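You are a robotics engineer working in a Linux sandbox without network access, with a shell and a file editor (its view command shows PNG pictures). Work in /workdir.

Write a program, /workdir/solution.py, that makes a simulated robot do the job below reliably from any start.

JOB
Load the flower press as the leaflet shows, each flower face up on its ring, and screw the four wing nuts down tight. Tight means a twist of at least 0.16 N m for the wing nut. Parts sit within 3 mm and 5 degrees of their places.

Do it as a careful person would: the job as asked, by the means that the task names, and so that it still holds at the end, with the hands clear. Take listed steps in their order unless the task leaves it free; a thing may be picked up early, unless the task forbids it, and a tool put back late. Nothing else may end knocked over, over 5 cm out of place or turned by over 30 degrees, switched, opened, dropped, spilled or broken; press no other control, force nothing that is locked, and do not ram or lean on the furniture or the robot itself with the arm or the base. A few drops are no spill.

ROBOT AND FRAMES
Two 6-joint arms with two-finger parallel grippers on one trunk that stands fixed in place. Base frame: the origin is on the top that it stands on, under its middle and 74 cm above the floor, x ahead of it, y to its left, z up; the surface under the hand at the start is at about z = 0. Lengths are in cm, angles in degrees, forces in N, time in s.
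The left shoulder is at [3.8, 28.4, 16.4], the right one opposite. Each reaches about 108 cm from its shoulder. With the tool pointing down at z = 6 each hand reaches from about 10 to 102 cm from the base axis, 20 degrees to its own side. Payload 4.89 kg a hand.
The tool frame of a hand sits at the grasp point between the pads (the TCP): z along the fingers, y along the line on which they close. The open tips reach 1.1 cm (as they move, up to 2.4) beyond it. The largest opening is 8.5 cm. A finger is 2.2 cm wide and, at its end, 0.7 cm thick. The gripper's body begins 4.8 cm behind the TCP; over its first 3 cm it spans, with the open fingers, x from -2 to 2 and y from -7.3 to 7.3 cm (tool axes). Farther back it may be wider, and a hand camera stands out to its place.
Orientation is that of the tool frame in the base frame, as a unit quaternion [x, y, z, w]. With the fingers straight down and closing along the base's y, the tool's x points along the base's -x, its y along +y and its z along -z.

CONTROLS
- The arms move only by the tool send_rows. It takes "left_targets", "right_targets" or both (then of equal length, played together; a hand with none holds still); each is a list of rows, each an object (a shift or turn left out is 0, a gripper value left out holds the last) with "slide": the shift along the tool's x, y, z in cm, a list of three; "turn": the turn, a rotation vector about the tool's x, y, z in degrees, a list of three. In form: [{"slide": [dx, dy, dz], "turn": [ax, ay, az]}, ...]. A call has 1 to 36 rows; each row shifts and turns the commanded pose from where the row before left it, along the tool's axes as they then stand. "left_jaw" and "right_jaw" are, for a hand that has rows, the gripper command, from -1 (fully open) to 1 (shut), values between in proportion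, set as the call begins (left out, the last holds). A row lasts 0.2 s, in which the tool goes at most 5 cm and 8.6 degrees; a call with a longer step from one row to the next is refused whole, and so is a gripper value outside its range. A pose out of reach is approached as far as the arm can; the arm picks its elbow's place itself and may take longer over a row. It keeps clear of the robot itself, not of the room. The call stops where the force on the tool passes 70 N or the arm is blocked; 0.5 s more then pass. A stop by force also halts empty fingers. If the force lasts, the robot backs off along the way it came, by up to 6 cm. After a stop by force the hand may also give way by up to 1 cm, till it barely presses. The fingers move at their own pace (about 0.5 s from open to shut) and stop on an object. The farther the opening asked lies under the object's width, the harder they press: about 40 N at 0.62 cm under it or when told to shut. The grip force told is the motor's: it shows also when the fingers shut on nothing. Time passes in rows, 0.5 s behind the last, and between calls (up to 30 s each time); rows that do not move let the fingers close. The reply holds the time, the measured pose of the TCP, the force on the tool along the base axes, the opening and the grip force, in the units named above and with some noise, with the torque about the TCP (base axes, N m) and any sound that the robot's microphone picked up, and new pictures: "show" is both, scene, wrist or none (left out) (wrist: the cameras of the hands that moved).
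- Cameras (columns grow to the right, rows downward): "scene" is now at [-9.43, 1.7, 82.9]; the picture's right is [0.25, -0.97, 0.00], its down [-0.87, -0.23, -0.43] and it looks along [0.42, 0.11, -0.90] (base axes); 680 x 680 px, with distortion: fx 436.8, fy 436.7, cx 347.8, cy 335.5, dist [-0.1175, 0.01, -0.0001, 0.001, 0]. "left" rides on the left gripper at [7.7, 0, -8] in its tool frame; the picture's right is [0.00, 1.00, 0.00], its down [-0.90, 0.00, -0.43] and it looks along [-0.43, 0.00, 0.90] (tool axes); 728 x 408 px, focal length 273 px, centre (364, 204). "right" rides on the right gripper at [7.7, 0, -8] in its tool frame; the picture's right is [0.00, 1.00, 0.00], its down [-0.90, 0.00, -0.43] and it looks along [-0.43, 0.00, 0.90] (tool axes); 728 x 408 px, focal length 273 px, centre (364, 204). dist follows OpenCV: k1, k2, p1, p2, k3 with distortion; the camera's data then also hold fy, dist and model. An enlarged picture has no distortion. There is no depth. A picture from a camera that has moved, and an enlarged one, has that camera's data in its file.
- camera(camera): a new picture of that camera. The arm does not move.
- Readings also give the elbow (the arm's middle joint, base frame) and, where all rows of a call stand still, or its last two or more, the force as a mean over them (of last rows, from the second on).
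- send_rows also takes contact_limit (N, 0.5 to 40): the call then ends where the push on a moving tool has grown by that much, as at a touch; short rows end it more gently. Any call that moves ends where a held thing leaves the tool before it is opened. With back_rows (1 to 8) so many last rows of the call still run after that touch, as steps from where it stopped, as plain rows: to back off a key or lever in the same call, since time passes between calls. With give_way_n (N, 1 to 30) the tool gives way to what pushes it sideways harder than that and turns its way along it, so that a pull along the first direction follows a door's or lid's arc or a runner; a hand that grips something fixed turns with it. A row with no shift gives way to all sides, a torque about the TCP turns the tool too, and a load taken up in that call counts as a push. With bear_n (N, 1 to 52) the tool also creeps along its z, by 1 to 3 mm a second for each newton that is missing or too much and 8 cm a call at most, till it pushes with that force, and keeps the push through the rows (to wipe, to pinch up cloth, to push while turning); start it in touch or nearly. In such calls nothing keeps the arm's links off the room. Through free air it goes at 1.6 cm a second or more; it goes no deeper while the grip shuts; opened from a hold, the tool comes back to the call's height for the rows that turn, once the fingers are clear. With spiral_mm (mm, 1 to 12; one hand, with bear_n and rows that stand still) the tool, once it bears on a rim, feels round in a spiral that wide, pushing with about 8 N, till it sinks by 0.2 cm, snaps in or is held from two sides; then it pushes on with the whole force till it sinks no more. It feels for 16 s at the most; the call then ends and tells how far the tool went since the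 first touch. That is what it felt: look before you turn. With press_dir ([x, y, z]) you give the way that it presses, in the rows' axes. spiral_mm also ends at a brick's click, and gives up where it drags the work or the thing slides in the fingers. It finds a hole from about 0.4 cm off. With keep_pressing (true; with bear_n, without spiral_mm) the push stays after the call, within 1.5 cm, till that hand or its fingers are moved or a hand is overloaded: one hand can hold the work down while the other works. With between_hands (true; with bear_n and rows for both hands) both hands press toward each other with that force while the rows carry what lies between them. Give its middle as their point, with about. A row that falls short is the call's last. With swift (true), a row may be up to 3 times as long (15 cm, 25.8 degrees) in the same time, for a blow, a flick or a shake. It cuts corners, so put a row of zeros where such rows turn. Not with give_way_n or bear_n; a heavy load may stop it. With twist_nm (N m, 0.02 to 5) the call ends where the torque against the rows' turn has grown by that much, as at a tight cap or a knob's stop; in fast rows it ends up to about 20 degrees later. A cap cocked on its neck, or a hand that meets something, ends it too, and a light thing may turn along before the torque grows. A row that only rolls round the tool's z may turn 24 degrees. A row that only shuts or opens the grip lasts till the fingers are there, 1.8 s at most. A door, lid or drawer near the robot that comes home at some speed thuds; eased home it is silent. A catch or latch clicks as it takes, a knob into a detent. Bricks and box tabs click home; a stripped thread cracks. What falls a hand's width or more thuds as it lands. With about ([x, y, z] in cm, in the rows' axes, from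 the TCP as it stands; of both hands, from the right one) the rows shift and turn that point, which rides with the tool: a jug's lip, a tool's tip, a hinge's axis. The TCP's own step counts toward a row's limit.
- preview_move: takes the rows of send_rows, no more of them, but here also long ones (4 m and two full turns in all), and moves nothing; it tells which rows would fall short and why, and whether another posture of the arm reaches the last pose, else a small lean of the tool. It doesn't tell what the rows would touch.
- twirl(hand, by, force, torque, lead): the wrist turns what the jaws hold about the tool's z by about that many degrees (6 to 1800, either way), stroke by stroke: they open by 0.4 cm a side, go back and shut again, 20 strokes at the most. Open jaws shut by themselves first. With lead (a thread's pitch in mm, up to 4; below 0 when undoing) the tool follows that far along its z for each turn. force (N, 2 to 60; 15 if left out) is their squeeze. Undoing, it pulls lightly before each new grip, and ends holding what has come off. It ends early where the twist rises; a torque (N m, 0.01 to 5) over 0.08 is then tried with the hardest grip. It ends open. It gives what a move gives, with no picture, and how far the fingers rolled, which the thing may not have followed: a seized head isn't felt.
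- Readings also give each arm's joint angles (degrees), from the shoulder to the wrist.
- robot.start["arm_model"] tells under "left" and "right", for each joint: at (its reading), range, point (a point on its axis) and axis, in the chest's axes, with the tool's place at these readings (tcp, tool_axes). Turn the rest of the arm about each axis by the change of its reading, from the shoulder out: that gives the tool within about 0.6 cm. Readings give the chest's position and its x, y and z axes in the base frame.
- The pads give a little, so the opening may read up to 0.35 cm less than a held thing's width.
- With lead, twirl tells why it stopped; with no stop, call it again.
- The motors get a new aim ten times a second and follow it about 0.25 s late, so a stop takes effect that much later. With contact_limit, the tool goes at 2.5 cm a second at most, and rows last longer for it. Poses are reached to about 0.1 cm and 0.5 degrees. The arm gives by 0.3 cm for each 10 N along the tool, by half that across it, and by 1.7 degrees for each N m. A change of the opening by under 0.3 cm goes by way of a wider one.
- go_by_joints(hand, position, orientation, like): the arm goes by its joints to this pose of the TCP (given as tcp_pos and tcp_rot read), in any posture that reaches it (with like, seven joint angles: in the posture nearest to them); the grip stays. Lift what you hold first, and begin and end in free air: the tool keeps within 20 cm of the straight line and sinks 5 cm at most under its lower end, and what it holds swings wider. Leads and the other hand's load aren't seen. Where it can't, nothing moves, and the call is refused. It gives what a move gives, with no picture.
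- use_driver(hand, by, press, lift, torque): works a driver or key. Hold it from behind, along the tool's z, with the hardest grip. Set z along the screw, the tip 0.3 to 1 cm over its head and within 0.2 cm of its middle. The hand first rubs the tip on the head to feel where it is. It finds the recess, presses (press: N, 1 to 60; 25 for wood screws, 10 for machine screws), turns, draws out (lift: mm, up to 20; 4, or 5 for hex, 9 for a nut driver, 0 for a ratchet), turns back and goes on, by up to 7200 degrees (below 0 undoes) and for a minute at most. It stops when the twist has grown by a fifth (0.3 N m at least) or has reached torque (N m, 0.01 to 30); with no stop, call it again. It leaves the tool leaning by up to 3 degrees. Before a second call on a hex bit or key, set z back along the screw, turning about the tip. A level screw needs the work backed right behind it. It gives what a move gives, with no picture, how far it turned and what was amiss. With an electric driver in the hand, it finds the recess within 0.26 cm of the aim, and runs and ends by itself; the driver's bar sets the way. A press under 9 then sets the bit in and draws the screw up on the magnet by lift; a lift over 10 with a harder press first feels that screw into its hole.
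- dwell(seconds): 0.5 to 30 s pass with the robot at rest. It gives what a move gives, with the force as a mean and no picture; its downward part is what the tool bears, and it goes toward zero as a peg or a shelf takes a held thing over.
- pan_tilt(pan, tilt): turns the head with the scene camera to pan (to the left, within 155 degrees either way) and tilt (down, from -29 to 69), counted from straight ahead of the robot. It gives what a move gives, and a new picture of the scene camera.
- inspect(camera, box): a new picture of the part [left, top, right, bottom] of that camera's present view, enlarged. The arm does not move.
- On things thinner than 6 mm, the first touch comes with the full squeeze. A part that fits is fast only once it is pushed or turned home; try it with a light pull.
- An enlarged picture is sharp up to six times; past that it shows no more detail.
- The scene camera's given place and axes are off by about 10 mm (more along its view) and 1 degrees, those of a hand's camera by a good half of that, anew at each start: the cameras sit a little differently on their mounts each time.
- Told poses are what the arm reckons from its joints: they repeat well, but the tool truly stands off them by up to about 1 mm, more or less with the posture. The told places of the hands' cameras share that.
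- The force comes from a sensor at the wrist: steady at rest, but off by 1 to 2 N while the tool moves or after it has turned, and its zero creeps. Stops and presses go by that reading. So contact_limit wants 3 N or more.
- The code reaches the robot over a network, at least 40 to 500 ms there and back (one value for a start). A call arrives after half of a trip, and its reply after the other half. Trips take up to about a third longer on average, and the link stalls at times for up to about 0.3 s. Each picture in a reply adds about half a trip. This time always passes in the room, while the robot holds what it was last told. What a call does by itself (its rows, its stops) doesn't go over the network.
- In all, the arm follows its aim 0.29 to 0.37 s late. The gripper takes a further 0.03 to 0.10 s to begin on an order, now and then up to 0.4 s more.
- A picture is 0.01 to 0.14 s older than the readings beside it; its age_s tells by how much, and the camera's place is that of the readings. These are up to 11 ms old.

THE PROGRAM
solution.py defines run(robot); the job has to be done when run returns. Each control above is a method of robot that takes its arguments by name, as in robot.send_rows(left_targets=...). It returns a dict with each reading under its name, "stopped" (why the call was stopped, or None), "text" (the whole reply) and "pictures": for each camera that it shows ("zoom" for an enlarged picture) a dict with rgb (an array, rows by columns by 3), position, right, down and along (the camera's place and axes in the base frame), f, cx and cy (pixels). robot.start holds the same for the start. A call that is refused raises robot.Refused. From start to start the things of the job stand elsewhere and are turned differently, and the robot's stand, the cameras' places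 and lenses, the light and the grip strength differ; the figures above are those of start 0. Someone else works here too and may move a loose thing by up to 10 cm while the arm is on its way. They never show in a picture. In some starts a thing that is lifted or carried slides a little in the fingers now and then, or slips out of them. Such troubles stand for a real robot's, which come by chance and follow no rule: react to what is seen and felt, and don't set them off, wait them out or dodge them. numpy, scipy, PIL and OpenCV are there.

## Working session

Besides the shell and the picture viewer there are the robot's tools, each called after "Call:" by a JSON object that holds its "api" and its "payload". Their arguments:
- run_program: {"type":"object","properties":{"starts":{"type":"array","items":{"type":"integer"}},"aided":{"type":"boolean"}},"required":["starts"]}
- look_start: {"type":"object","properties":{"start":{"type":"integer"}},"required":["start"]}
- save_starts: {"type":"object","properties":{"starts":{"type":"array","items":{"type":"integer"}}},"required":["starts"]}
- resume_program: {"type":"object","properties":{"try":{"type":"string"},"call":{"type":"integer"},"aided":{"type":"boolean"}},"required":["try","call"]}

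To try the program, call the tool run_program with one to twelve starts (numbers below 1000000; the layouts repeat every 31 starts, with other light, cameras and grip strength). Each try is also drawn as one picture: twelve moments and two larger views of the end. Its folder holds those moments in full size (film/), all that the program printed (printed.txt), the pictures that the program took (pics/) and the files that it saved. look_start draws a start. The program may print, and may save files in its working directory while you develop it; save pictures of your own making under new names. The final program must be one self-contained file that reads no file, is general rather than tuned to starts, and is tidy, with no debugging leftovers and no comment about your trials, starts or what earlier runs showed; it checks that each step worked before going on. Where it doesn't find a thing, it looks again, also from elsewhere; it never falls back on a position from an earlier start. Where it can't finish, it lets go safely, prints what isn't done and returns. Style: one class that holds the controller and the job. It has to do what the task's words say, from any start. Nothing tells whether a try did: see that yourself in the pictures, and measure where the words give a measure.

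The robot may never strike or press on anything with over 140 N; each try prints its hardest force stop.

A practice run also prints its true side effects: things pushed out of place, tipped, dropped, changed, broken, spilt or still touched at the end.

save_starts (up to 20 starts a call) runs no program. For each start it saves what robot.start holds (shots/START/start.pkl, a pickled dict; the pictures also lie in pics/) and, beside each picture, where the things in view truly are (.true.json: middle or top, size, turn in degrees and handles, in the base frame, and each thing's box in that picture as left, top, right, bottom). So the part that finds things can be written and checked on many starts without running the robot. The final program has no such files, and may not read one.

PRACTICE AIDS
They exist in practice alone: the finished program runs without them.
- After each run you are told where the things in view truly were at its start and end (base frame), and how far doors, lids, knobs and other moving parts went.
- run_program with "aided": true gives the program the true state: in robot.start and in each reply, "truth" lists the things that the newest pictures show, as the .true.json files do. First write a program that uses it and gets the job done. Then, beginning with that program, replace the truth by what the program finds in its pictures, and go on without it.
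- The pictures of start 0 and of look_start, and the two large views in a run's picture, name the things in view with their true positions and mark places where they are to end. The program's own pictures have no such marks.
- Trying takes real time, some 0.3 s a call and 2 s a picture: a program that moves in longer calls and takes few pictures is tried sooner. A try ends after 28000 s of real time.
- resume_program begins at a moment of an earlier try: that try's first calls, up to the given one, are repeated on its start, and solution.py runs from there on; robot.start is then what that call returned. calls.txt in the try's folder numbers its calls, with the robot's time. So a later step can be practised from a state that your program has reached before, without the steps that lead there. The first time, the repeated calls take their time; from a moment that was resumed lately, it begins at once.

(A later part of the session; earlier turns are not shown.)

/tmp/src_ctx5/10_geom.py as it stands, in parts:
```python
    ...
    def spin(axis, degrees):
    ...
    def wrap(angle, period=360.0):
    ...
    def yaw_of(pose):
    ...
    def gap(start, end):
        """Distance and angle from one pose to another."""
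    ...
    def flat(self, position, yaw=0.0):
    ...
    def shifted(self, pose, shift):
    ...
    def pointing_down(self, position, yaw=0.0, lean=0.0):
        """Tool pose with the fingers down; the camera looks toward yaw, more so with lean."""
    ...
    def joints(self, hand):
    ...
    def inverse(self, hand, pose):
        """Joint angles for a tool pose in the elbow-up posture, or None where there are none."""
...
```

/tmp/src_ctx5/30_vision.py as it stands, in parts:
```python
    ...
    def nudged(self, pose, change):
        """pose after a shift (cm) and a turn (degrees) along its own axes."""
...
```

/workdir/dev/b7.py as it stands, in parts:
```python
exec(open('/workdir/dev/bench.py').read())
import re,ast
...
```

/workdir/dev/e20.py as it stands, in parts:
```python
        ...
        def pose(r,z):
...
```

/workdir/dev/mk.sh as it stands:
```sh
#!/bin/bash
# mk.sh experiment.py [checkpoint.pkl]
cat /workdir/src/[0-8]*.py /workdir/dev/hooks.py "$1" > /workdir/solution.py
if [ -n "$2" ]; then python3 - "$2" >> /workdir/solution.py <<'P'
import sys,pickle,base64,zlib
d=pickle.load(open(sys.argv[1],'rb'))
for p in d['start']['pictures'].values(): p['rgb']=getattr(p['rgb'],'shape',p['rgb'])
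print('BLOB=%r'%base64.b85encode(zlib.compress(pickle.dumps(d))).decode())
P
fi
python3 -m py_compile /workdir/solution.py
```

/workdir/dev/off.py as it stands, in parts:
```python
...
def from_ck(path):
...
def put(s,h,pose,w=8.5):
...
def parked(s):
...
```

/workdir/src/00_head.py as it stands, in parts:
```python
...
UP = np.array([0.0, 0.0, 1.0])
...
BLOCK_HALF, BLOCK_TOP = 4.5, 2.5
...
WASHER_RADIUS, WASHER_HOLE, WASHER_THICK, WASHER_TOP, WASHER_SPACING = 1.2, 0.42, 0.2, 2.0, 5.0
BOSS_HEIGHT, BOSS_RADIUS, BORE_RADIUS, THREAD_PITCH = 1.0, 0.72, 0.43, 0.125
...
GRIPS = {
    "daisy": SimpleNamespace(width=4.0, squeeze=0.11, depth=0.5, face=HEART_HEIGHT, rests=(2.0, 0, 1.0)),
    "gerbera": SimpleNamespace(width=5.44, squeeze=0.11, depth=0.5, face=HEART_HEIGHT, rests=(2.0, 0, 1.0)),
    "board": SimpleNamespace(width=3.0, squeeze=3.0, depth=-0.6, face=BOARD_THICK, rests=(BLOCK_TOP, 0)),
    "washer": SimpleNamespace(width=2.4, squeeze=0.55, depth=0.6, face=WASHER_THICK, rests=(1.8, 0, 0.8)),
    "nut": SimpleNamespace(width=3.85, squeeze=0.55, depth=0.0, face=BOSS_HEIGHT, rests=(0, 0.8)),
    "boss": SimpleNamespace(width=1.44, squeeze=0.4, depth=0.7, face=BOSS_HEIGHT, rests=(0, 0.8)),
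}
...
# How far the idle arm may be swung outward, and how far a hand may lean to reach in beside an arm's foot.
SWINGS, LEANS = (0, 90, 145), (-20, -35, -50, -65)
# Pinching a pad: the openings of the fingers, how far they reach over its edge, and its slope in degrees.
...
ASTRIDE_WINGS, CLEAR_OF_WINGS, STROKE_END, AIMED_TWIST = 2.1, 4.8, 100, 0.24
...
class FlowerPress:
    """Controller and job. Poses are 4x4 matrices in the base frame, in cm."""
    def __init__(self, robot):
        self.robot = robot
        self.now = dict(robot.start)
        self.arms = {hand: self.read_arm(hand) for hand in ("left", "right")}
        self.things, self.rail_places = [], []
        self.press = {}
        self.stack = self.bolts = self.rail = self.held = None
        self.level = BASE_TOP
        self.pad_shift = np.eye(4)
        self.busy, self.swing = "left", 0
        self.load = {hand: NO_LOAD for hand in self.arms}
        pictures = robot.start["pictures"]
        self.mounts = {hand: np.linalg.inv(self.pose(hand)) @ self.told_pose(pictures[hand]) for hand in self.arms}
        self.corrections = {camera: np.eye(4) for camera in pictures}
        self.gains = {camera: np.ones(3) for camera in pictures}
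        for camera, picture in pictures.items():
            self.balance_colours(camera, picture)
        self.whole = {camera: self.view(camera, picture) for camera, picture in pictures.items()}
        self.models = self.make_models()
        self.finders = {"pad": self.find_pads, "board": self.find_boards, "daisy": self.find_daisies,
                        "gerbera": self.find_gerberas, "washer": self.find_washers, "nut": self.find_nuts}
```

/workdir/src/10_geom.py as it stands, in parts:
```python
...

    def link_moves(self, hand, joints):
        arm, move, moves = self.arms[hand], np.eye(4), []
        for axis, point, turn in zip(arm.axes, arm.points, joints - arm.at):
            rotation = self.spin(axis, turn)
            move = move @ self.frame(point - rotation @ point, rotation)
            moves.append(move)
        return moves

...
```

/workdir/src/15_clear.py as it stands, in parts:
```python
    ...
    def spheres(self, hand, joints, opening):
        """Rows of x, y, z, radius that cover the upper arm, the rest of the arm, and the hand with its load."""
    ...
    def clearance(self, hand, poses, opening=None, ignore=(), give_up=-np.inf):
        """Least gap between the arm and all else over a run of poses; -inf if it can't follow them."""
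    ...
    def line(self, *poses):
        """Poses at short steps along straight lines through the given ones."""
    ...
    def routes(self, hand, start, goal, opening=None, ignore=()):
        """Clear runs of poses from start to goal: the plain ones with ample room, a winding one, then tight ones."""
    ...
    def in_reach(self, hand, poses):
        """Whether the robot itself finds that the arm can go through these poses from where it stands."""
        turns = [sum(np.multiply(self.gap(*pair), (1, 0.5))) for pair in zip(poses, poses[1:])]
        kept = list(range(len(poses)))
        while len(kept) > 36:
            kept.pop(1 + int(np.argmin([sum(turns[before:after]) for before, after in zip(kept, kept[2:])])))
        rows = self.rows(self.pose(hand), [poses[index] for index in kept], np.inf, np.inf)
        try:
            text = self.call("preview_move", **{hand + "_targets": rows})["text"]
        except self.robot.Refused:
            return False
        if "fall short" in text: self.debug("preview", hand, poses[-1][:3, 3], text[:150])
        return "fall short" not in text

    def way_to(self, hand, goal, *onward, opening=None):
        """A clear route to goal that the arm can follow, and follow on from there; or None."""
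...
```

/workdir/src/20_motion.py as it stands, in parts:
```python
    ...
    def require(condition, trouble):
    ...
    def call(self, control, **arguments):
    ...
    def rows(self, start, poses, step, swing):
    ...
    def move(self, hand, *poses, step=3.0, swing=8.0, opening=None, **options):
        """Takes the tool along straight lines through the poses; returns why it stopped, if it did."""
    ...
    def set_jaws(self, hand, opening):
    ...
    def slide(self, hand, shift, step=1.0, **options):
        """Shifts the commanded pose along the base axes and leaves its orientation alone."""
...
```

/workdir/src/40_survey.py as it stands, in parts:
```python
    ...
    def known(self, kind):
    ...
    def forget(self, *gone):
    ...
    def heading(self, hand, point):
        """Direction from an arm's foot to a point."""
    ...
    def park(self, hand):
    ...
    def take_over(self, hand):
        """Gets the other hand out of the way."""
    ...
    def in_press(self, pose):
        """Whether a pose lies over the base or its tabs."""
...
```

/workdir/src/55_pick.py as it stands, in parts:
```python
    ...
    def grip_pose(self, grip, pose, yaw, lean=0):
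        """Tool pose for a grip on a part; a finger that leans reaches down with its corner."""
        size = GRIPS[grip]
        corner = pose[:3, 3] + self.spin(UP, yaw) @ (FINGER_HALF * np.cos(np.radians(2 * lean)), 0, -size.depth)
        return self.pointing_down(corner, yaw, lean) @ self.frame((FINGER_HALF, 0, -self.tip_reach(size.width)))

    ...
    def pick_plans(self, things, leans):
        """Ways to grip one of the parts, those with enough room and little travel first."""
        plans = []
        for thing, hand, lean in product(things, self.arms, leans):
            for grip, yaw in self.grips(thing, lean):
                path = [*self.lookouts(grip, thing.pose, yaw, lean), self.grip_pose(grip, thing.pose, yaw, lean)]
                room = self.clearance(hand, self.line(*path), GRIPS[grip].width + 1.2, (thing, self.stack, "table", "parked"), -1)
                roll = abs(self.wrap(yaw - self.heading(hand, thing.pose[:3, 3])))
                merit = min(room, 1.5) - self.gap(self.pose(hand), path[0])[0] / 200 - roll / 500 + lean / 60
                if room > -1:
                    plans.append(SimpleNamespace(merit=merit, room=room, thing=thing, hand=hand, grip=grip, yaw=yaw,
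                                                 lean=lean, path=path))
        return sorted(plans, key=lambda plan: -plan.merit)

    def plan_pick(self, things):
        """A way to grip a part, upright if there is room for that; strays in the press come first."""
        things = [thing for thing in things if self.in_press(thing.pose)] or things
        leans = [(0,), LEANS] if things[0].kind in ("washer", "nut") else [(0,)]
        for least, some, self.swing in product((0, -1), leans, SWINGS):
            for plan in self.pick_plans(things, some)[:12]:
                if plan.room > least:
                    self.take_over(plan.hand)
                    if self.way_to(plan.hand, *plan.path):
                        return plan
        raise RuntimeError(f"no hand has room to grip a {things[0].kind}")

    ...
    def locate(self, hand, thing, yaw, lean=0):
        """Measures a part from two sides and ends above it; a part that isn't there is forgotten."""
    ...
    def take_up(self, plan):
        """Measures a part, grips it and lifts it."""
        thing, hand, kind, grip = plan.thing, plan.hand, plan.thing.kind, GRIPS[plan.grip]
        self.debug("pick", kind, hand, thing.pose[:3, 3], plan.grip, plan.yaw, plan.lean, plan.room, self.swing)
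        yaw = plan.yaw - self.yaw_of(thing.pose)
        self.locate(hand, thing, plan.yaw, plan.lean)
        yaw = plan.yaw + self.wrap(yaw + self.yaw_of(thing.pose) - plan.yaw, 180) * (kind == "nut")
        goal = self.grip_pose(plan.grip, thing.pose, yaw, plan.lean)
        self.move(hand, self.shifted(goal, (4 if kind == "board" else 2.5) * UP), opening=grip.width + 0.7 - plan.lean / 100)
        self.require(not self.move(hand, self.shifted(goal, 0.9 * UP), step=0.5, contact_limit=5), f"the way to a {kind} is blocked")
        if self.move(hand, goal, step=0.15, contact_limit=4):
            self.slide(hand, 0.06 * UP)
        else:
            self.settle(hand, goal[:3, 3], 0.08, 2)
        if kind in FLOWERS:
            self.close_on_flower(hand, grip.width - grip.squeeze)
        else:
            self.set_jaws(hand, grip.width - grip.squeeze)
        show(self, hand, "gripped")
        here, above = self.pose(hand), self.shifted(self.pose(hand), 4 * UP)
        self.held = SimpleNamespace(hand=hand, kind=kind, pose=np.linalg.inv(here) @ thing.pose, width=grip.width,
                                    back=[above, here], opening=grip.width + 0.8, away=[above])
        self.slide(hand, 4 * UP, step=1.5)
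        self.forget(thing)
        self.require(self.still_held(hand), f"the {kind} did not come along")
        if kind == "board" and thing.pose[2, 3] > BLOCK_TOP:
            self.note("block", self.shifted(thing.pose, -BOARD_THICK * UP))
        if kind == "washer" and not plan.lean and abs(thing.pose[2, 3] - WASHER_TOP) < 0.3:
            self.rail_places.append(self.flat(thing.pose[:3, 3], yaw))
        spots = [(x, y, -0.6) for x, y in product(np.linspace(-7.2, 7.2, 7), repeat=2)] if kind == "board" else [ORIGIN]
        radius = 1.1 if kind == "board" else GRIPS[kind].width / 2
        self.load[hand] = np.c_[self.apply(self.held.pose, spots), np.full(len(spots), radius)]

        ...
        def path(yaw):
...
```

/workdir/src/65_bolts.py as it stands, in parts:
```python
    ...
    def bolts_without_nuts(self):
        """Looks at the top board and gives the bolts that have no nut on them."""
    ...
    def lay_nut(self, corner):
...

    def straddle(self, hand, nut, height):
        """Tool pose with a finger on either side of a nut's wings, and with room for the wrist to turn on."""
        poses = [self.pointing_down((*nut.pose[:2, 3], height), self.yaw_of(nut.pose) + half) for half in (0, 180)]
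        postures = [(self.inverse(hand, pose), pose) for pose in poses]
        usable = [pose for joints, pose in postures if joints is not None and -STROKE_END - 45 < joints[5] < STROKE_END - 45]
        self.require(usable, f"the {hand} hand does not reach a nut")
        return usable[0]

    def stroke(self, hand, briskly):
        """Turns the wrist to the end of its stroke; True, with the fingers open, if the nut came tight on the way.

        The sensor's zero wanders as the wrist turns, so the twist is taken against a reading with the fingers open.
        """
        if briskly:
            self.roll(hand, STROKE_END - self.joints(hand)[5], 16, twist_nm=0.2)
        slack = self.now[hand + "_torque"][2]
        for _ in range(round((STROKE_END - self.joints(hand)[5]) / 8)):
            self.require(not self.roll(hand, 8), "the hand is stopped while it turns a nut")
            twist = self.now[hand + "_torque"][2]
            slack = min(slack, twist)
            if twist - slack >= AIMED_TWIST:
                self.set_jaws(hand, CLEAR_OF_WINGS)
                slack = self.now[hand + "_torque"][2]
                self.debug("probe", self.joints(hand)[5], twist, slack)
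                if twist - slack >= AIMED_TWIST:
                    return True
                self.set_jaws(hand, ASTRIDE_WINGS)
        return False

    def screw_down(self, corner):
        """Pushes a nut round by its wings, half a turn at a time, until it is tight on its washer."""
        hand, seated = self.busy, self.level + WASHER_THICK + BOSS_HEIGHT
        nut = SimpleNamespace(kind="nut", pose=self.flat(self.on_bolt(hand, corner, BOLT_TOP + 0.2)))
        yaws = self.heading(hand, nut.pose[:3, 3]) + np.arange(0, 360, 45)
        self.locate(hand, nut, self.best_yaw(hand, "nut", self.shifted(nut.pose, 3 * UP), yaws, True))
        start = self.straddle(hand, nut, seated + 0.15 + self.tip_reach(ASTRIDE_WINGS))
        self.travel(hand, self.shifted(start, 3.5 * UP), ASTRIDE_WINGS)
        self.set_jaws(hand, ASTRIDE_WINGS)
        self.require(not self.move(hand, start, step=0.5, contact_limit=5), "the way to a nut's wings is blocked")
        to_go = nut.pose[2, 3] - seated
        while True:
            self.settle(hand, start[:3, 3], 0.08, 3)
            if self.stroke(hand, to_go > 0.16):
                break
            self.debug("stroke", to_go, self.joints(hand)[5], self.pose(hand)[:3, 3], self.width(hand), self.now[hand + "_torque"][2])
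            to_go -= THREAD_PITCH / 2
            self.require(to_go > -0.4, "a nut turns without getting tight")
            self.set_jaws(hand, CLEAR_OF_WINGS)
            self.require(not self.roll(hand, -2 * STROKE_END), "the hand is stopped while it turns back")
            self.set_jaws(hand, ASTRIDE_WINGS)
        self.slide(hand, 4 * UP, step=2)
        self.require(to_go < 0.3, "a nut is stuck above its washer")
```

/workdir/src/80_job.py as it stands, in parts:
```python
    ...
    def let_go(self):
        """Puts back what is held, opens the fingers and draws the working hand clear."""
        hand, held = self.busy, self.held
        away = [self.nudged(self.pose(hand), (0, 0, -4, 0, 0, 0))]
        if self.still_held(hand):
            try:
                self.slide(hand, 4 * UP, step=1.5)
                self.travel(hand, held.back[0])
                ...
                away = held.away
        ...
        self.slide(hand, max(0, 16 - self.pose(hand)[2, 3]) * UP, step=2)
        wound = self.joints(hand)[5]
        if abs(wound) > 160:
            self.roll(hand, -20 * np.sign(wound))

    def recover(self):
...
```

```bash
cd /workdir; python3 - <<'P'
def sub(path, old, new):
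    s=open(path).read(); assert s.count(old)==1,(path,old,s.count(old)); open(path,'w').write(s.replace(old,new))
sub('src/00_head.py','"nut": SimpleNamespace(width=3.85, squeeze=0.55, depth=0.0,','"nut": SimpleNamespace(width=3.85, squeeze=0.55, depth=0.5,')
sub('src/10_geom.py','''    def link_moves(''','''    def winding(self, hand):
        """The angle of the wrist's last joint, counted the way that the tool turns about its own z."""
        arm = self.arms[hand]
        return self.joints(hand)[5] * np.sign(arm.axes[5] @ arm.tool[:3, 2])

    def link_moves(''')
s=open('src/65_bolts.py').read()
a=s.index('    def straddle('); b=s.index('    def screw_down(')
s=s[:a]+'''    def straddle(self, hand, nut, height):
        """Tool pose with a finger on either side of a nut's wings, and with room for the wrist to turn on."""
        yaw = self.yaw_of(self.pose(hand)) + 180
        winding = self.winding(hand) + yaw - self.yaw_of(nut.pose)
        return self.pointing_down((*nut.pose[:2, 3], height), yaw + self.winding(hand) - self.wrap(winding + 35, 180) + 35)

    def stroke(self, hand, briskly):
        """Turns the wrist to the end of its stroke; True, with the fingers open, if the nut came tight on the way.

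        The sensor's zero wanders as the wrist turns, so the twist is taken against a reading with the fingers open.
        """
        if briskly:
            self.roll(hand, STROKE_END - self.winding(hand), 16, twist_nm=0.2)
        twists = [self.now[hand + "_torque"][2]]
        for _ in range(70):
            step = 8 if twists[-1] - min(twists[-5:]) < 0.08 and twists[-1] - min(twists) < 0.16 else 3
            if self.winding(hand) > STROKE_END - 4:
                return False
            self.require(not self.roll(hand, step), "the hand is stopped while it turns a nut")
            twists.append(self.now[hand + "_torque"][2])
            if twists[-1] - min(twists) >= AIMED_TWIST:
                self.set_jaws(hand, CLEAR_OF_WINGS)
                self.debug("probe", self.winding(hand), np.array(twists[-9:]), self.now[hand + "_torque"][2])
                twists = [self.now[hand + "_torque"][2], twists[-1]]
                if twists[1] - twists[0] >= AIMED_TWIST:
                    return True
                self.set_jaws(hand, ASTRIDE_WINGS)
        raise RuntimeError("the wrist does not turn")

'''+s[b:]
open('src/65_bolts.py','w').write(s)
sub('src/65_bolts.py','''        hand, seated = self.busy, self.level + WASHER_THICK + BOSS_HEIGHT
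''','''        if corner in self.bolts_without_nuts():
            self.lay_nut(corner)
        hand, seated = self.busy, self.level + WASHER_THICK + BOSS_HEIGHT
''')
sub('src/65_bolts.py','to_go > 0.16','to_go > 0.19')
sub('src/65_bolts.py','self.joints(hand)[5], self.pose','self.winding(hand), self.pose')
sub('src/80_job.py','''        wound = self.joints(hand)[5]
        if abs(wound) > 160:
            self.roll(hand, -20 * np.sign(wound))
''','''        if abs(self.winding(hand)) > 160:
            self.roll(hand, -20 * np.sign(self.winding(hand)))
''')
sub('src/55_pick.py','''                room = self.clearance(hand, self.line(*path), GRIPS[grip].width + 1.2, (thing, self.stack, "table", "parked"), -1)
                roll = abs(self.wrap(yaw - self.heading(hand, thing.pose[:3, 3])))
                merit = min(room, 1.5) - self.gap(self.pose(hand), path[0])[0] / 200 - roll / 500 + lean / 60
''','''                ignore = [thing, "table", "parked"] + [self.stack] * self.in_press(thing.pose)
                room = self.clearance(hand, self.line(*path), GRIPS[grip].width + 1.2, ignore, -1)
                roll = abs(self.wrap(yaw - self.heading(hand, thing.pose[:3, 3])))
                failures = sum(np.dot(self.gap(path[-1], tried), (1, 0.1)) < 2 for tried in self.failed_grips)
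                merit = min(room, 1.5) - self.gap(self.pose(hand), path[0])[0] / 200 - roll / 500 + lean / 60 - failures
''')
sub('src/55_pick.py','''        for least, some, self.swing in product((0, -1), leans, SWINGS):
            for plan in self.pick_plans(things, some)[:12]:
                if plan.room > least:
                    self.take_over(plan.hand)
                    if self.way_to(plan.hand, *plan.path):
                        return plan
''','''        for least, some, self.swing in product((0, -1), leans, SWINGS):
            plans = [plan for plan in self.pick_plans(things, some) if least < plan.room and (least == 0 or plan.room <= 0)]
            for plan in sorted(plans[:30], key=lambda plan: plan.hand != plans[0].hand):
                self.take_over(plan.hand)
                if self.way_to(plan.hand, *plan.path):
                    return plan
''')
sub('src/55_pick.py','''        if self.move(hand, goal, step=0.15, contact_limit=4):
            self.slide(hand, 0.06 * UP)
''','''        if self.move(hand, goal, step=0.15, contact_limit=4):
            self.require(self.pose(hand)[2, 3] < goal[2, 3] + 0.45, f"the fingers do not get down to a {kind}")
            self.slide(hand, 0.06 * UP)
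''')
sub('src/55_pick.py','''        yaw = plan.yaw - self.yaw_of(thing.pose)
        self.locate(''','''        yaw = plan.yaw - self.yaw_of(thing.pose)
        self.failed_grips.append(plan.path[-1])
        self.locate(''')
sub('src/55_pick.py','''        if kind == "board" and thing.pose[2, 3] > BLOCK_TOP:''','''        self.failed_grips.pop()
        if kind == "board" and thing.pose[2, 3] > BLOCK_TOP:''')
sub('src/00_head.py','self.things, self.rail_places = [], []','self.things, self.rail_places, self.failed_grips = [], [], []')
sub('src/15_clear.py','''        if "fall short" in text: self.debug("preview", hand, poses[-1][:3, 3], text[:150])
''','''        if "fall short" in text: self.debug("preview", hand, poses[-1][:3, 3], text[28:110])
''')
P
cat > dev/b8.py <<'E'
exec(open('/workdir/dev/bench.py').read())
s=from_ck(glob.glob('runs/049_start1/ck_s8*')[0]); parked(s)
print([(t.kind,t.pose[:2,3].round().tolist()) for t in s.things if t.kind in('nut','washer','block','pot')])
nut=[t for t in s.known('nut') if abs(t.pose[0,3]-15)<2]
s.forget(*[t for t in s.known('nut') if t is not nut[0]])
for p in s.pick_plans(nut,LEANS)[:25]: print(p.hand,p.grip,round(s.wrap(p.yaw)),p.lean,round(p.room,1),round(p.merit,2),p.path[-1][:3,3])
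for h in s.arms:
    put(s,h,s.pointing_down((30,0,15),20)); w=s.winding(h); put(s,h,s.nudged(s.pose(h),(0,0,0,0,0,30))); print(h,w,s.winding(h))
    for y in (0,50,100,150,200):
        p=s.straddle(h,SimpleNamespace(pose=s.flat((30,0,8),y)),10); s0=dict(s.now); put(s,h,p); print('  ',y,round(s.yaw_of(p)),round(s.winding(h))); s.now=s0
E
python3 dev/b8.py
```

```text
[('pot', [60.0, 52.0]), ('block', [50.0, 30.0]), ('block', [27.0, 46.0]), ('block', [21.0, 22.0]), ('nut', [15.0, -37.0]), ('nut', [26.0, -43.0]), ('nut', [34.0, -16.0]), ('nut', [12.0, -30.0]), ('nut', [24.0, -5.0]), ('block', [18.0, -13.0])]Traceback (most recent call last):
  File "/workdir/dev/b8.py", line 6, in <module>
    for p in s.pick_plans(nut,LEANS)[:25]: print(p.hand,p.grip,round(s.wrap(p.yaw)),p.lean,round(p.room,1),round(p.merit,2),p.path[-1][:3,3])
             ~~~~~~~~~~~~^^^^^^^^^^^
  File "sol", line 1264, in pick_plans
TypeError: can't multiply sequence by non-int of type 'numpy.bool'
```

```bash
cd /workdir; sed -i 's/ignore = \[thing, "table", "parked"\] + \[self.stack\] \* self.in_press(thing.pose)/ignore = (thing, "table", "parked", self.stack if self.in_press(thing.pose) else None)/' src/55_pick.py; python3 dev/b8.py
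```

```text
[('pot', [60.0, 52.0]), ('block', [50.0, 30.0]), ('block', [27.0, 46.0]), ('block', [21.0, 22.0]), ('nut', [15.0, -37.0]), ('nut', [26.0, -43.0]), ('nut', [34.0, -16.0]), ('nut', [12.0, -30.0]), ('nut', [24.0, -5.0]), ('block', [18.0, -13.0])]
right boss 58 -50 0.3 -0.79 [ 15.8  -36.65   2.68]
right nut 5 -65 0.4 -0.85 [ 16.16 -37.37   2.44]
right boss 58 -65 0.2 -1.13 [ 15.84 -36.6    2.31]
right boss 83 -50 -0.3 -1.42 [ 15.42 -36.52   2.68]
right nut -7 -65 -0.1 -1.45 [ 16.16 -37.55   2.44]
right nut 5 -50 -0.6 -1.64 [ 16.12 -37.37   2.78]
right boss 83 -65 -0.3 -1.73 [ 15.43 -36.46   2.31]
right nut -19 -65 -0.7 -2.02 [ 16.12 -37.72   2.44]
right boss 108 -65 -0.6 -2.06 [ 15.   -36.5    2.31]
left nut 5 -65 -0.6 -2.34 [ 16.16 -37.37   2.44]
left -64.17931623433742 -34.17813079548995
   0 180 -44
   50 -130 -94
   100 100 36
   150 150 -14
   200 -160 -64
right 24.173821592372093 54.17492019611552
   0 180 44
   50 -130 -6
   100 -80 -56
   150 -30 -106
   200 -160 24
```

```bash
cd /workdir; cat > dev/e21.py <<'E'
import re
def run(robot):
    s=FlowerPress(robot); s.debug=lambda *a:None
    out=open('probe.txt','w'); hand='right'
    for h in s.arms: s.park(h)
    foot=s.arms['right'].points[0]*(1,1,0)
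    def probe(grip,az,side,lean):
        u=s.spin(UP,az)[:,0]
        pose=lambda r:s.grip_pose(grip,s.flat(foot+u*r+UP),az+side,lean)
        route=next(s.routes(hand,s.pose(hand),s.shifted(pose(20),4*UP)),None)
        if route is None: return ' none'
        turns=route[1:]
        while len(turns)>12: turns=turns[::-1][::2][::-1]
        rs=[17,15,14,13.5,13,12.5,12.25,12,11.75,11.5,11.25,11,10.75,10.5,10.25,10,9.75,9.5,9.25,9,8.5,8]
        t=s.call('preview_move',**{hand+'_targets':s.rows(s.pose(hand),turns+[pose(r) for r in rs],np.inf,np.inf)})['text']
        m=re.search(r'short: row (\d+).*?\(row \d+: (.*?); short by ([\d.]+)',t)
        if not m: return '   <8'
        i=int(m[1])-1-len(turns)
        return f"{rs[i]+float(m[3]):5.1f}" if i>=0 else '  way'
    for grip,w in (('nut',5.05),('nut',4.4),('boss',2.6),('boss',2.0)):
        s.set_jaws('right',w)
        for az in (24,65):
            for side in (0,15,-15,30,-30):
                print(grip,w,az,f'{side:4d}',*[probe(grip,az,side,lean) for lean in (-35,-43,-50,-58,-65,-72)],file=out,flush=True)
E
dev/mk.sh dev/e21.py
```

```text
(no output)
```

Call:
{"api": "run_program", "payload": {"starts": [1]}}

```text
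start 1: the program ran to its end; ended at 67 s after 248 calls; force stops 0; side effects: none; picture: runs/051_start1/film.png
truly, at the start (base frame, cm): blotter pad middle [21.0, 21.7, 2.9], turned -108.0 degrees; blotter pad middle [27.1, 46.5, 2.9], turned -72.0 degrees; blotter pad middle [49.8, 29.8, 2.9], turned -77.0 degrees; daisy head middle [45.7, 9.1, 2.3], turned -86.0 degrees; daisy head middle [46.2, 2.0, 2.3], turned -86.0 degrees; daisy head middle [46.6, -5.2, 2.3], turned -86.0 degrees; daisy head middle [47.1, -12.4, 2.3], turned -86.0 degrees; gerbera head middle [47.5, -20.4, 2.3], turned -86.0 degrees; press top board middle [17.8, -13.2, 4.6], turned -108.0 degrees; washer middle [32.1, -34.3, 1.9], turned -100.0 degrees; washer middle [37.0, -35.2, 1.9], turned -100.0 degrees; washer middle [41.9, -36.0, 1.9], turned -100.0 degrees; washer middle [46.8, -36.8, 1.9], turned -100.0 degrees; wing nut middle [34.1, -16.5, 1.0], turned -32.0 degrees; leaflet middle [62.2, -2.2, 13.3], turned -89.0 degrees; peg board middle [46.6, -5.6, 1.0], turned -86.0 degrees
truly, at the end (base frame, cm): blotter pad middle [21.0, 21.7, 2.9], turned -108.0 degrees; blotter pad middle [27.1, 46.5, 2.9], turned -72.0 degrees; blotter pad middle [49.8, 29.8, 2.9], turned -77.0 degrees; daisy head middle [45.7, 9.1, 2.3], turned -86.0 degrees; daisy head middle [46.2, 2.0, 2.3], turned -86.0 degrees; daisy head middle [46.6, -5.2, 2.3], turned -86.0 degrees; daisy head middle [47.1, -12.4, 2.3], turned -86.0 degrees; gerbera head middle [47.5, -20.4, 2.3], turned -86.0 degrees; press top board middle [17.8, -13.2, 4.6], turned -108.0 degrees; washer middle [32.1, -34.3, 1.9], turned -100.0 degrees; washer middle [37.0, -35.2, 1.9], turned -100.0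 degrees; washer middle [41.9, -36.0, 1.9], turned -100.0 degrees; washer middle [46.8, -36.8, 1.9], turned -100.0 degrees; wing nut middle [11.9, -30.8, 1.0], turned 92.0 degrees; wing nut middle [34.1, -16.5, 1.0], turned -32.0 degrees; wing nut middle [25.5, -43.7, 1.0], turned 125.0 degrees
```

```bash
cd /workdir; cat runs/051_start1/probe.txt
```

```text
nut 5.05 24    0  10.4  10.2  10.2  10.0  10.0   9.7
nut 5.05 24   15  11.0  10.9  11.0  10.9  10.7  10.3
nut 5.05 24  -15  10.8  10.8  10.8  10.8  10.5  10.1
nut 5.05 24   30  11.7  11.8  11.7  11.6  11.4  11.2
nut 5.05 24  -30  13.8  11.5  11.5  11.4  11.2  11.0
nut 5.05 65    0  10.5  10.5  10.5  10.4  10.4  10.2
nut 5.05 65   15  10.5   9.9   9.9   9.8   9.6   9.3
nut 5.05 65  -15  11.2  11.2  11.2  11.2  11.0  10.6
nut 5.05 65   30  10.8  10.8  10.8  10.5  10.4  10.2
nut 5.05 65  -30  13.8  12.2  12.1  12.0  11.8  11.5
nut 4.4 24    0  10.4  10.2  10.2  10.0  10.2   9.8
nut 4.4 24   15  10.9  10.9  10.9  10.8  10.7  10.2
nut 4.4 24  -15  10.8  10.7  10.7  10.6  10.4  10.0
nut 4.4 24   30  11.5  11.5  11.5  11.4  11.2  11.1
nut 4.4 24  -30  13.8  11.4  11.2  11.2  11.2  10.8
nut 4.4 65    0  10.6  10.7  10.6  10.5  10.5  10.2
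nut 4.4 65   15  10.5  10.2  10.2  10.1   9.8   9.4
nut 4.4 65  -15  11.3  11.2  11.2  11.2  11.0  10.7
nut 4.4 65   30  10.8  10.9  10.8  10.7  10.5  10.4
nut 4.4 65  -30  13.8  12.0  12.0  11.9  11.8  11.5
boss 2.6 24    0  10.2   9.8   9.8   9.7   9.5   9.0
boss 2.6 24   15  10.5  10.4  10.3  10.2   9.9   9.3
boss 2.6 24  -15  10.5  10.2  10.1   9.9   9.7   9.0
boss 2.6 24   30  10.9  10.8  10.8  10.6  10.3  10.1
boss 2.6 24  -30  13.7  11.2  10.4  10.2  10.2   9.8
boss 2.6 65    0  10.6  10.6  10.5  10.3  10.2   9.8
boss 2.6 65   15  10.4  10.3  10.2  10.2   9.8   9.2
boss 2.6 65  -15  11.1  11.0  11.0  10.8  10.5  10.0
boss 2.6 65   30  10.7  10.7  10.7  10.3  10.1   9.8
boss 2.6 65  -30  13.7  11.5  11.5  11.2  11.0  10.8
boss 2.0 24    0  10.2   9.8   9.8   9.6   9.5   8.9
boss 2.0 24   15  10.4  10.2  10.2  10.1   9.8   9.2
boss 2.0 24  -15  10.5  10.0   9.9   9.8   9.4   8.9
boss 2.0 24   30  10.8  10.7  10.5  10.3  10.1   9.9
boss 2.0 24  -30  13.7  11.2  10.2  10.0   9.9   9.6
boss 2.0 65    0  10.6  10.6  10.5  10.3  10.2   9.8
boss 2.0 65   15  10.4  10.4  10.3  10.2   9.8   9.3
boss 2.0 65  -15  11.1  11.0  10.9  10.8  10.4   9.9
boss 2.0 65   30  10.7  10.7  10.7  10.3  10.1   9.8
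boss 2.0 65  -30  13.7  11.4  11.3  11.2  10.9  10.6
```

```bash
cd /workdir; python3 - <<'P'
def sub(path, old, new):
    s=open(path).read(); assert s.count(old)==1,(path,old,s.count(old)); open(path,'w').write(s.replace(old,new))
sub('src/00_head.py','(-20, -35, -50, -65)','(-20, -35, -50, -62, -72)')
sub('src/00_head.py','"boss": SimpleNamespace(width=1.44, squeeze=0.4, depth=0.7,','"boss": SimpleNamespace(width=1.5, squeeze=0.5, depth=0.78,')
sub('src/55_pick.py','FINGER_HALF * np.cos(np.radians(2 * lean))','FINGER_HALF * (1 + lean / 50)')
sub('src/55_pick.py','goal[2, 3] + 0.45,','goal[2, 3] + max(grip.depth, 0.4),')
sub('src/55_pick.py','''        for least, some, self.swing in product((0, -1), leans, SWINGS):
            plans = [plan for plan in self.pick_plans(things, some) if least < plan.room and (least == 0 or plan.room <= 0)]
''','''        for tight, some, self.swing in product((False, True), leans, SWINGS):
            plans = [plan for plan in self.pick_plans(things, some) if (plan.room < 0) == tight]
''')
P
cat >> dev/b8.py <<'E'
parked(s)
for p in s.pick_plans(nut,LEANS)[:25]:
    j=s.inverse(p.hand,p.path[-1]); u,a,t=s.spheres(p.hand,j,4); print(p.lean,(a[:,2]-a[:,3]).min().round(1),(t[:,2]-t[:,3]).round(1))
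E
python3 dev/b8.py | grep -v "^  " | head -40; dev/mk.sh dev/full.py
```

```text
[('pot', [60.0, 52.0]), ('block', [50.0, 30.0]), ('block', [27.0, 46.0]), ('block', [21.0, 22.0]), ('nut', [15.0, -37.0]), ('nut', [26.0, -43.0]), ('nut', [34.0, -16.0]), ('nut', [12.0, -30.0]), ('nut', [24.0, -5.0]), ('block', [18.0, -13.0])]
right nut 5 -62 0.8 -0.44 [ 16.5  -37.34   2.52]
right nut 5 -72 0.9 -0.55 [ 16.61 -37.33   2.24]
right boss 58 -50 0.5 -0.63 [ 15.9  -36.49   2.6 ]
right boss 58 -62 0.5 -0.77 [ 16.01 -36.31   2.32]
right boss 58 -72 0.5 -0.91 [ 16.07 -36.21   2.01]
right nut -7 -62 0.2 -1.06 [ 16.5  -37.59   2.52]
right nut -7 -72 0.3 -1.17 [ 16.6  -37.6    2.24]
right boss 83 -50 -0.2 -1.32 [ 15.44 -36.33   2.6 ]
right nut 5 -50 -0.4 -1.44 [ 16.31 -37.36   2.78]
right boss 83 -62 -0.1 -1.48 [ 15.46 -36.13   2.32]
right boss 83 -72 -0.1 -1.64 [ 15.48 -36.01   2.01]
right nut -19 -62 -0.4 -1.66 [ 16.44 -37.83   2.52]
right nut -19 -72 -0.3 -1.77 [ 16.54 -37.86   2.24]
right boss 108 -62 -0.6 -1.98 [ 14.89 -36.19   2.32]
left nut 5 -62 -0.8 -2.48 [ 16.5  -37.34   2.52]
left -64.17931623433742 -34.17813079548995
right 24.173821592372093 54.17492019611552
-62 3.9 [ 3.2 10.9  9.9  3.6  2.4  0.9  3.6  2.4  0.9]
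-72 1.8 [1.8 9.8 8.2 2.2 1.7 0.8 2.2 1.7 0.8]
-50 6.0 [ 4.6 11.6 11.2  4.8  3.   0.8  4.8  3.   0.8]
-62 3.7 [ 3.  10.7  9.7  3.4  2.2  0.7  3.4  2.2  0.7]
-72 1.6 [1.5 9.6 8.  2.  1.4 0.6 2.  1.4 0.6]
-62 3.9 [ 3.2 10.9  9.9  3.6  2.4  0.9  3.6  2.4  0.9]
-72 1.8 [1.8 9.8 8.2 2.2 1.7 0.8 2.2 1.7 0.8]
-50 6.0 [ 4.6 11.6 11.2  4.8  3.   0.8  4.8  3.   0.8]
-50 6.2 [ 4.8 11.7 11.4  5.   3.2  1.   5.   3.2  1. ]
-62 3.7 [ 3.  10.7  9.7  3.4  2.2  0.7  3.4  2.2  0.7]
-72 1.6 [1.5 9.6 8.  2.  1.4 0.6 2.  1.4 0.6]
-62 3.9 [ 3.2 10.9  9.9  3.6  2.4  0.9  3.6  2.4  0.9]
-72 1.8 [1.8 9.8 8.2 2.2 1.7 0.8 2.2 1.7 0.8]
-62 3.7 [ 3.  10.7  9.7  3.4  2.2  0.7  3.4  2.2  0.7]
-62 3.9 [ 3.2 10.9  9.9  3.6  2.4  0.9  3.6  2.4  0.9]
```

```bash
cd /workdir && ls && wc -l src/*.py solution.py && cat dev/mk.sh && cat dev/full.py && cat dev/hooks.py
```

```text
__pycache__
dev
pics
runs
shots
solution.py
src
start0
   103 src/00_head.py
   138 src/10_geom.py
   191 src/15_clear.py
    95 src/20_motion.py
   208 src/30_vision.py
   136 src/35_find.py
   192 src/40_survey.py
   169 src/50_pads.py
   270 src/55_pick.py
    27 src/60_board.py
   123 src/65_bolts.py
    79 src/80_job.py
  1769 solution.py
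  3500 total
#!/bin/bash
# mk.sh experiment.py [checkpoint.pkl]
cat /workdir/src/[0-8]*.py /workdir/dev/hooks.py "$1" > /workdir/solution.py
if [ -n "$2" ]; then python3 - "$2" >> /workdir/solution.py <<'P'
import sys,pickle,base64,zlib
d=pickle.load(open(sys.argv[1],'rb'))
for p in d['start']['pictures'].values(): p['rgb']=getattr(p['rgb'],'shape',p['rgb'])
print('BLOB=%r'%base64.b85encode(zlib.compress(pickle.dumps(d))).decode())
P
fi
python3 -m py_compile /workdir/solution.py


import pickle, os
np.set_printoptions(precision=2,suppress=True,linewidth=200)
def _debug(s,*a):
    print(f"[{s.now['t']:.0f}s #{getattr(s,'ncalls',0)}]",*[round(float(x),3) if isinstance(x,(float,np.floating)) else x for x in a],file=open('log.txt','a'))
FlowerPress.debug=_debug
_call=FlowerPress.call
def _counted(s,control,**k):
    s.ncalls=getattr(s,'ncalls',0)+1
    r=_call(s,control,**k)
    keys=set(r)-{'text','pictures'}
    extra=[l for l in r['text'].splitlines() if l.split(':')[0] not in keys or l.split(':')[0] not in _START]
    print(f"#{s.ncalls} {control}",{a:(b if not a.endswith('targets') else len(b)) for a,b in k.items()},*[f"{h[0]}={r.get(h+'_tcp_pos')} j={r.get(h+'_joint angles')} w={r.get(h+'_width')} F={r.get(h+'_wrist_force')}" for h in ('left','right') if h+'_targets' in k],' | '.join(extra)[:600],file=open('text.txt','a'))
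    return r
_START={'t','chest position','chest axes','head pan, tilt'}|{h+'_'+x for h in ('left','right') for x in ('tcp_pos','tcp_rot','wrist_force','torque','width','finger_force','joint angles','elbow')}
FlowerPress.call=_counted
STATE=('things','press','stack','bolts','corrections','gains','mounts','load','ncalls')
def checkpoint(s,name):
    d={k:v for k,v in s.__dict__.items() if k not in ('robot','now','arms','models','finders','whole')}
    d['told']=s.whole['scene'].told
    d['start']={'arm_model':s.robot.start['arm_model'],'pictures':{c:{**p,'rgb':p['rgb'].shape} for c,p in s.robot.start['pictures'].items()}}
    pickle.dump(d,open(f'ck_{name}_{s.ncalls}.pkl','wb')); s.debug('checkpoint',name)
def restore(robot,blob):
    import base64,zlib
    d=pickle.loads(zlib.decompress(base64.b85decode(blob)))
    st=d.pop('start')
    for p in st['pictures'].values(): p['rgb']=np.zeros(p['rgb'],np.uint8)
    robot.start.update(st)
    s=FlowerPress(robot); s.whole['scene'].told=d.pop('told'); s.__dict__.update(d); return s
def show(s,h,tag=''):
    t=s.now
    s.debug(tag, h, t[h+'_tcp_pos'], 'F', t[h+'_wrist_force'], 'T', t[h+'_torque'], 'w', t[h+'_width'], t[h+'_finger_force'], t.get('stopped') or '')
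def truth(rep,name):
    return [(t['centre'],t['yaw'],t['tilt']) for t in rep.get('truth',[]) if t['name']==name and abs(t['centre'][0]-31)<12] or ''
def bevelfix(s):
    for h in s.arms: s.corrections[h]=np.linalg.inv(s.mounts[h])@s.frame((0,0,0.13))@s.mounts[h]@s.corrections[h]
    T=s.whole['scene'].told; s.corrections['scene']=np.linalg.inv(T)@s.frame((0,0,-0.13))@T@s.corrections['scene']
```

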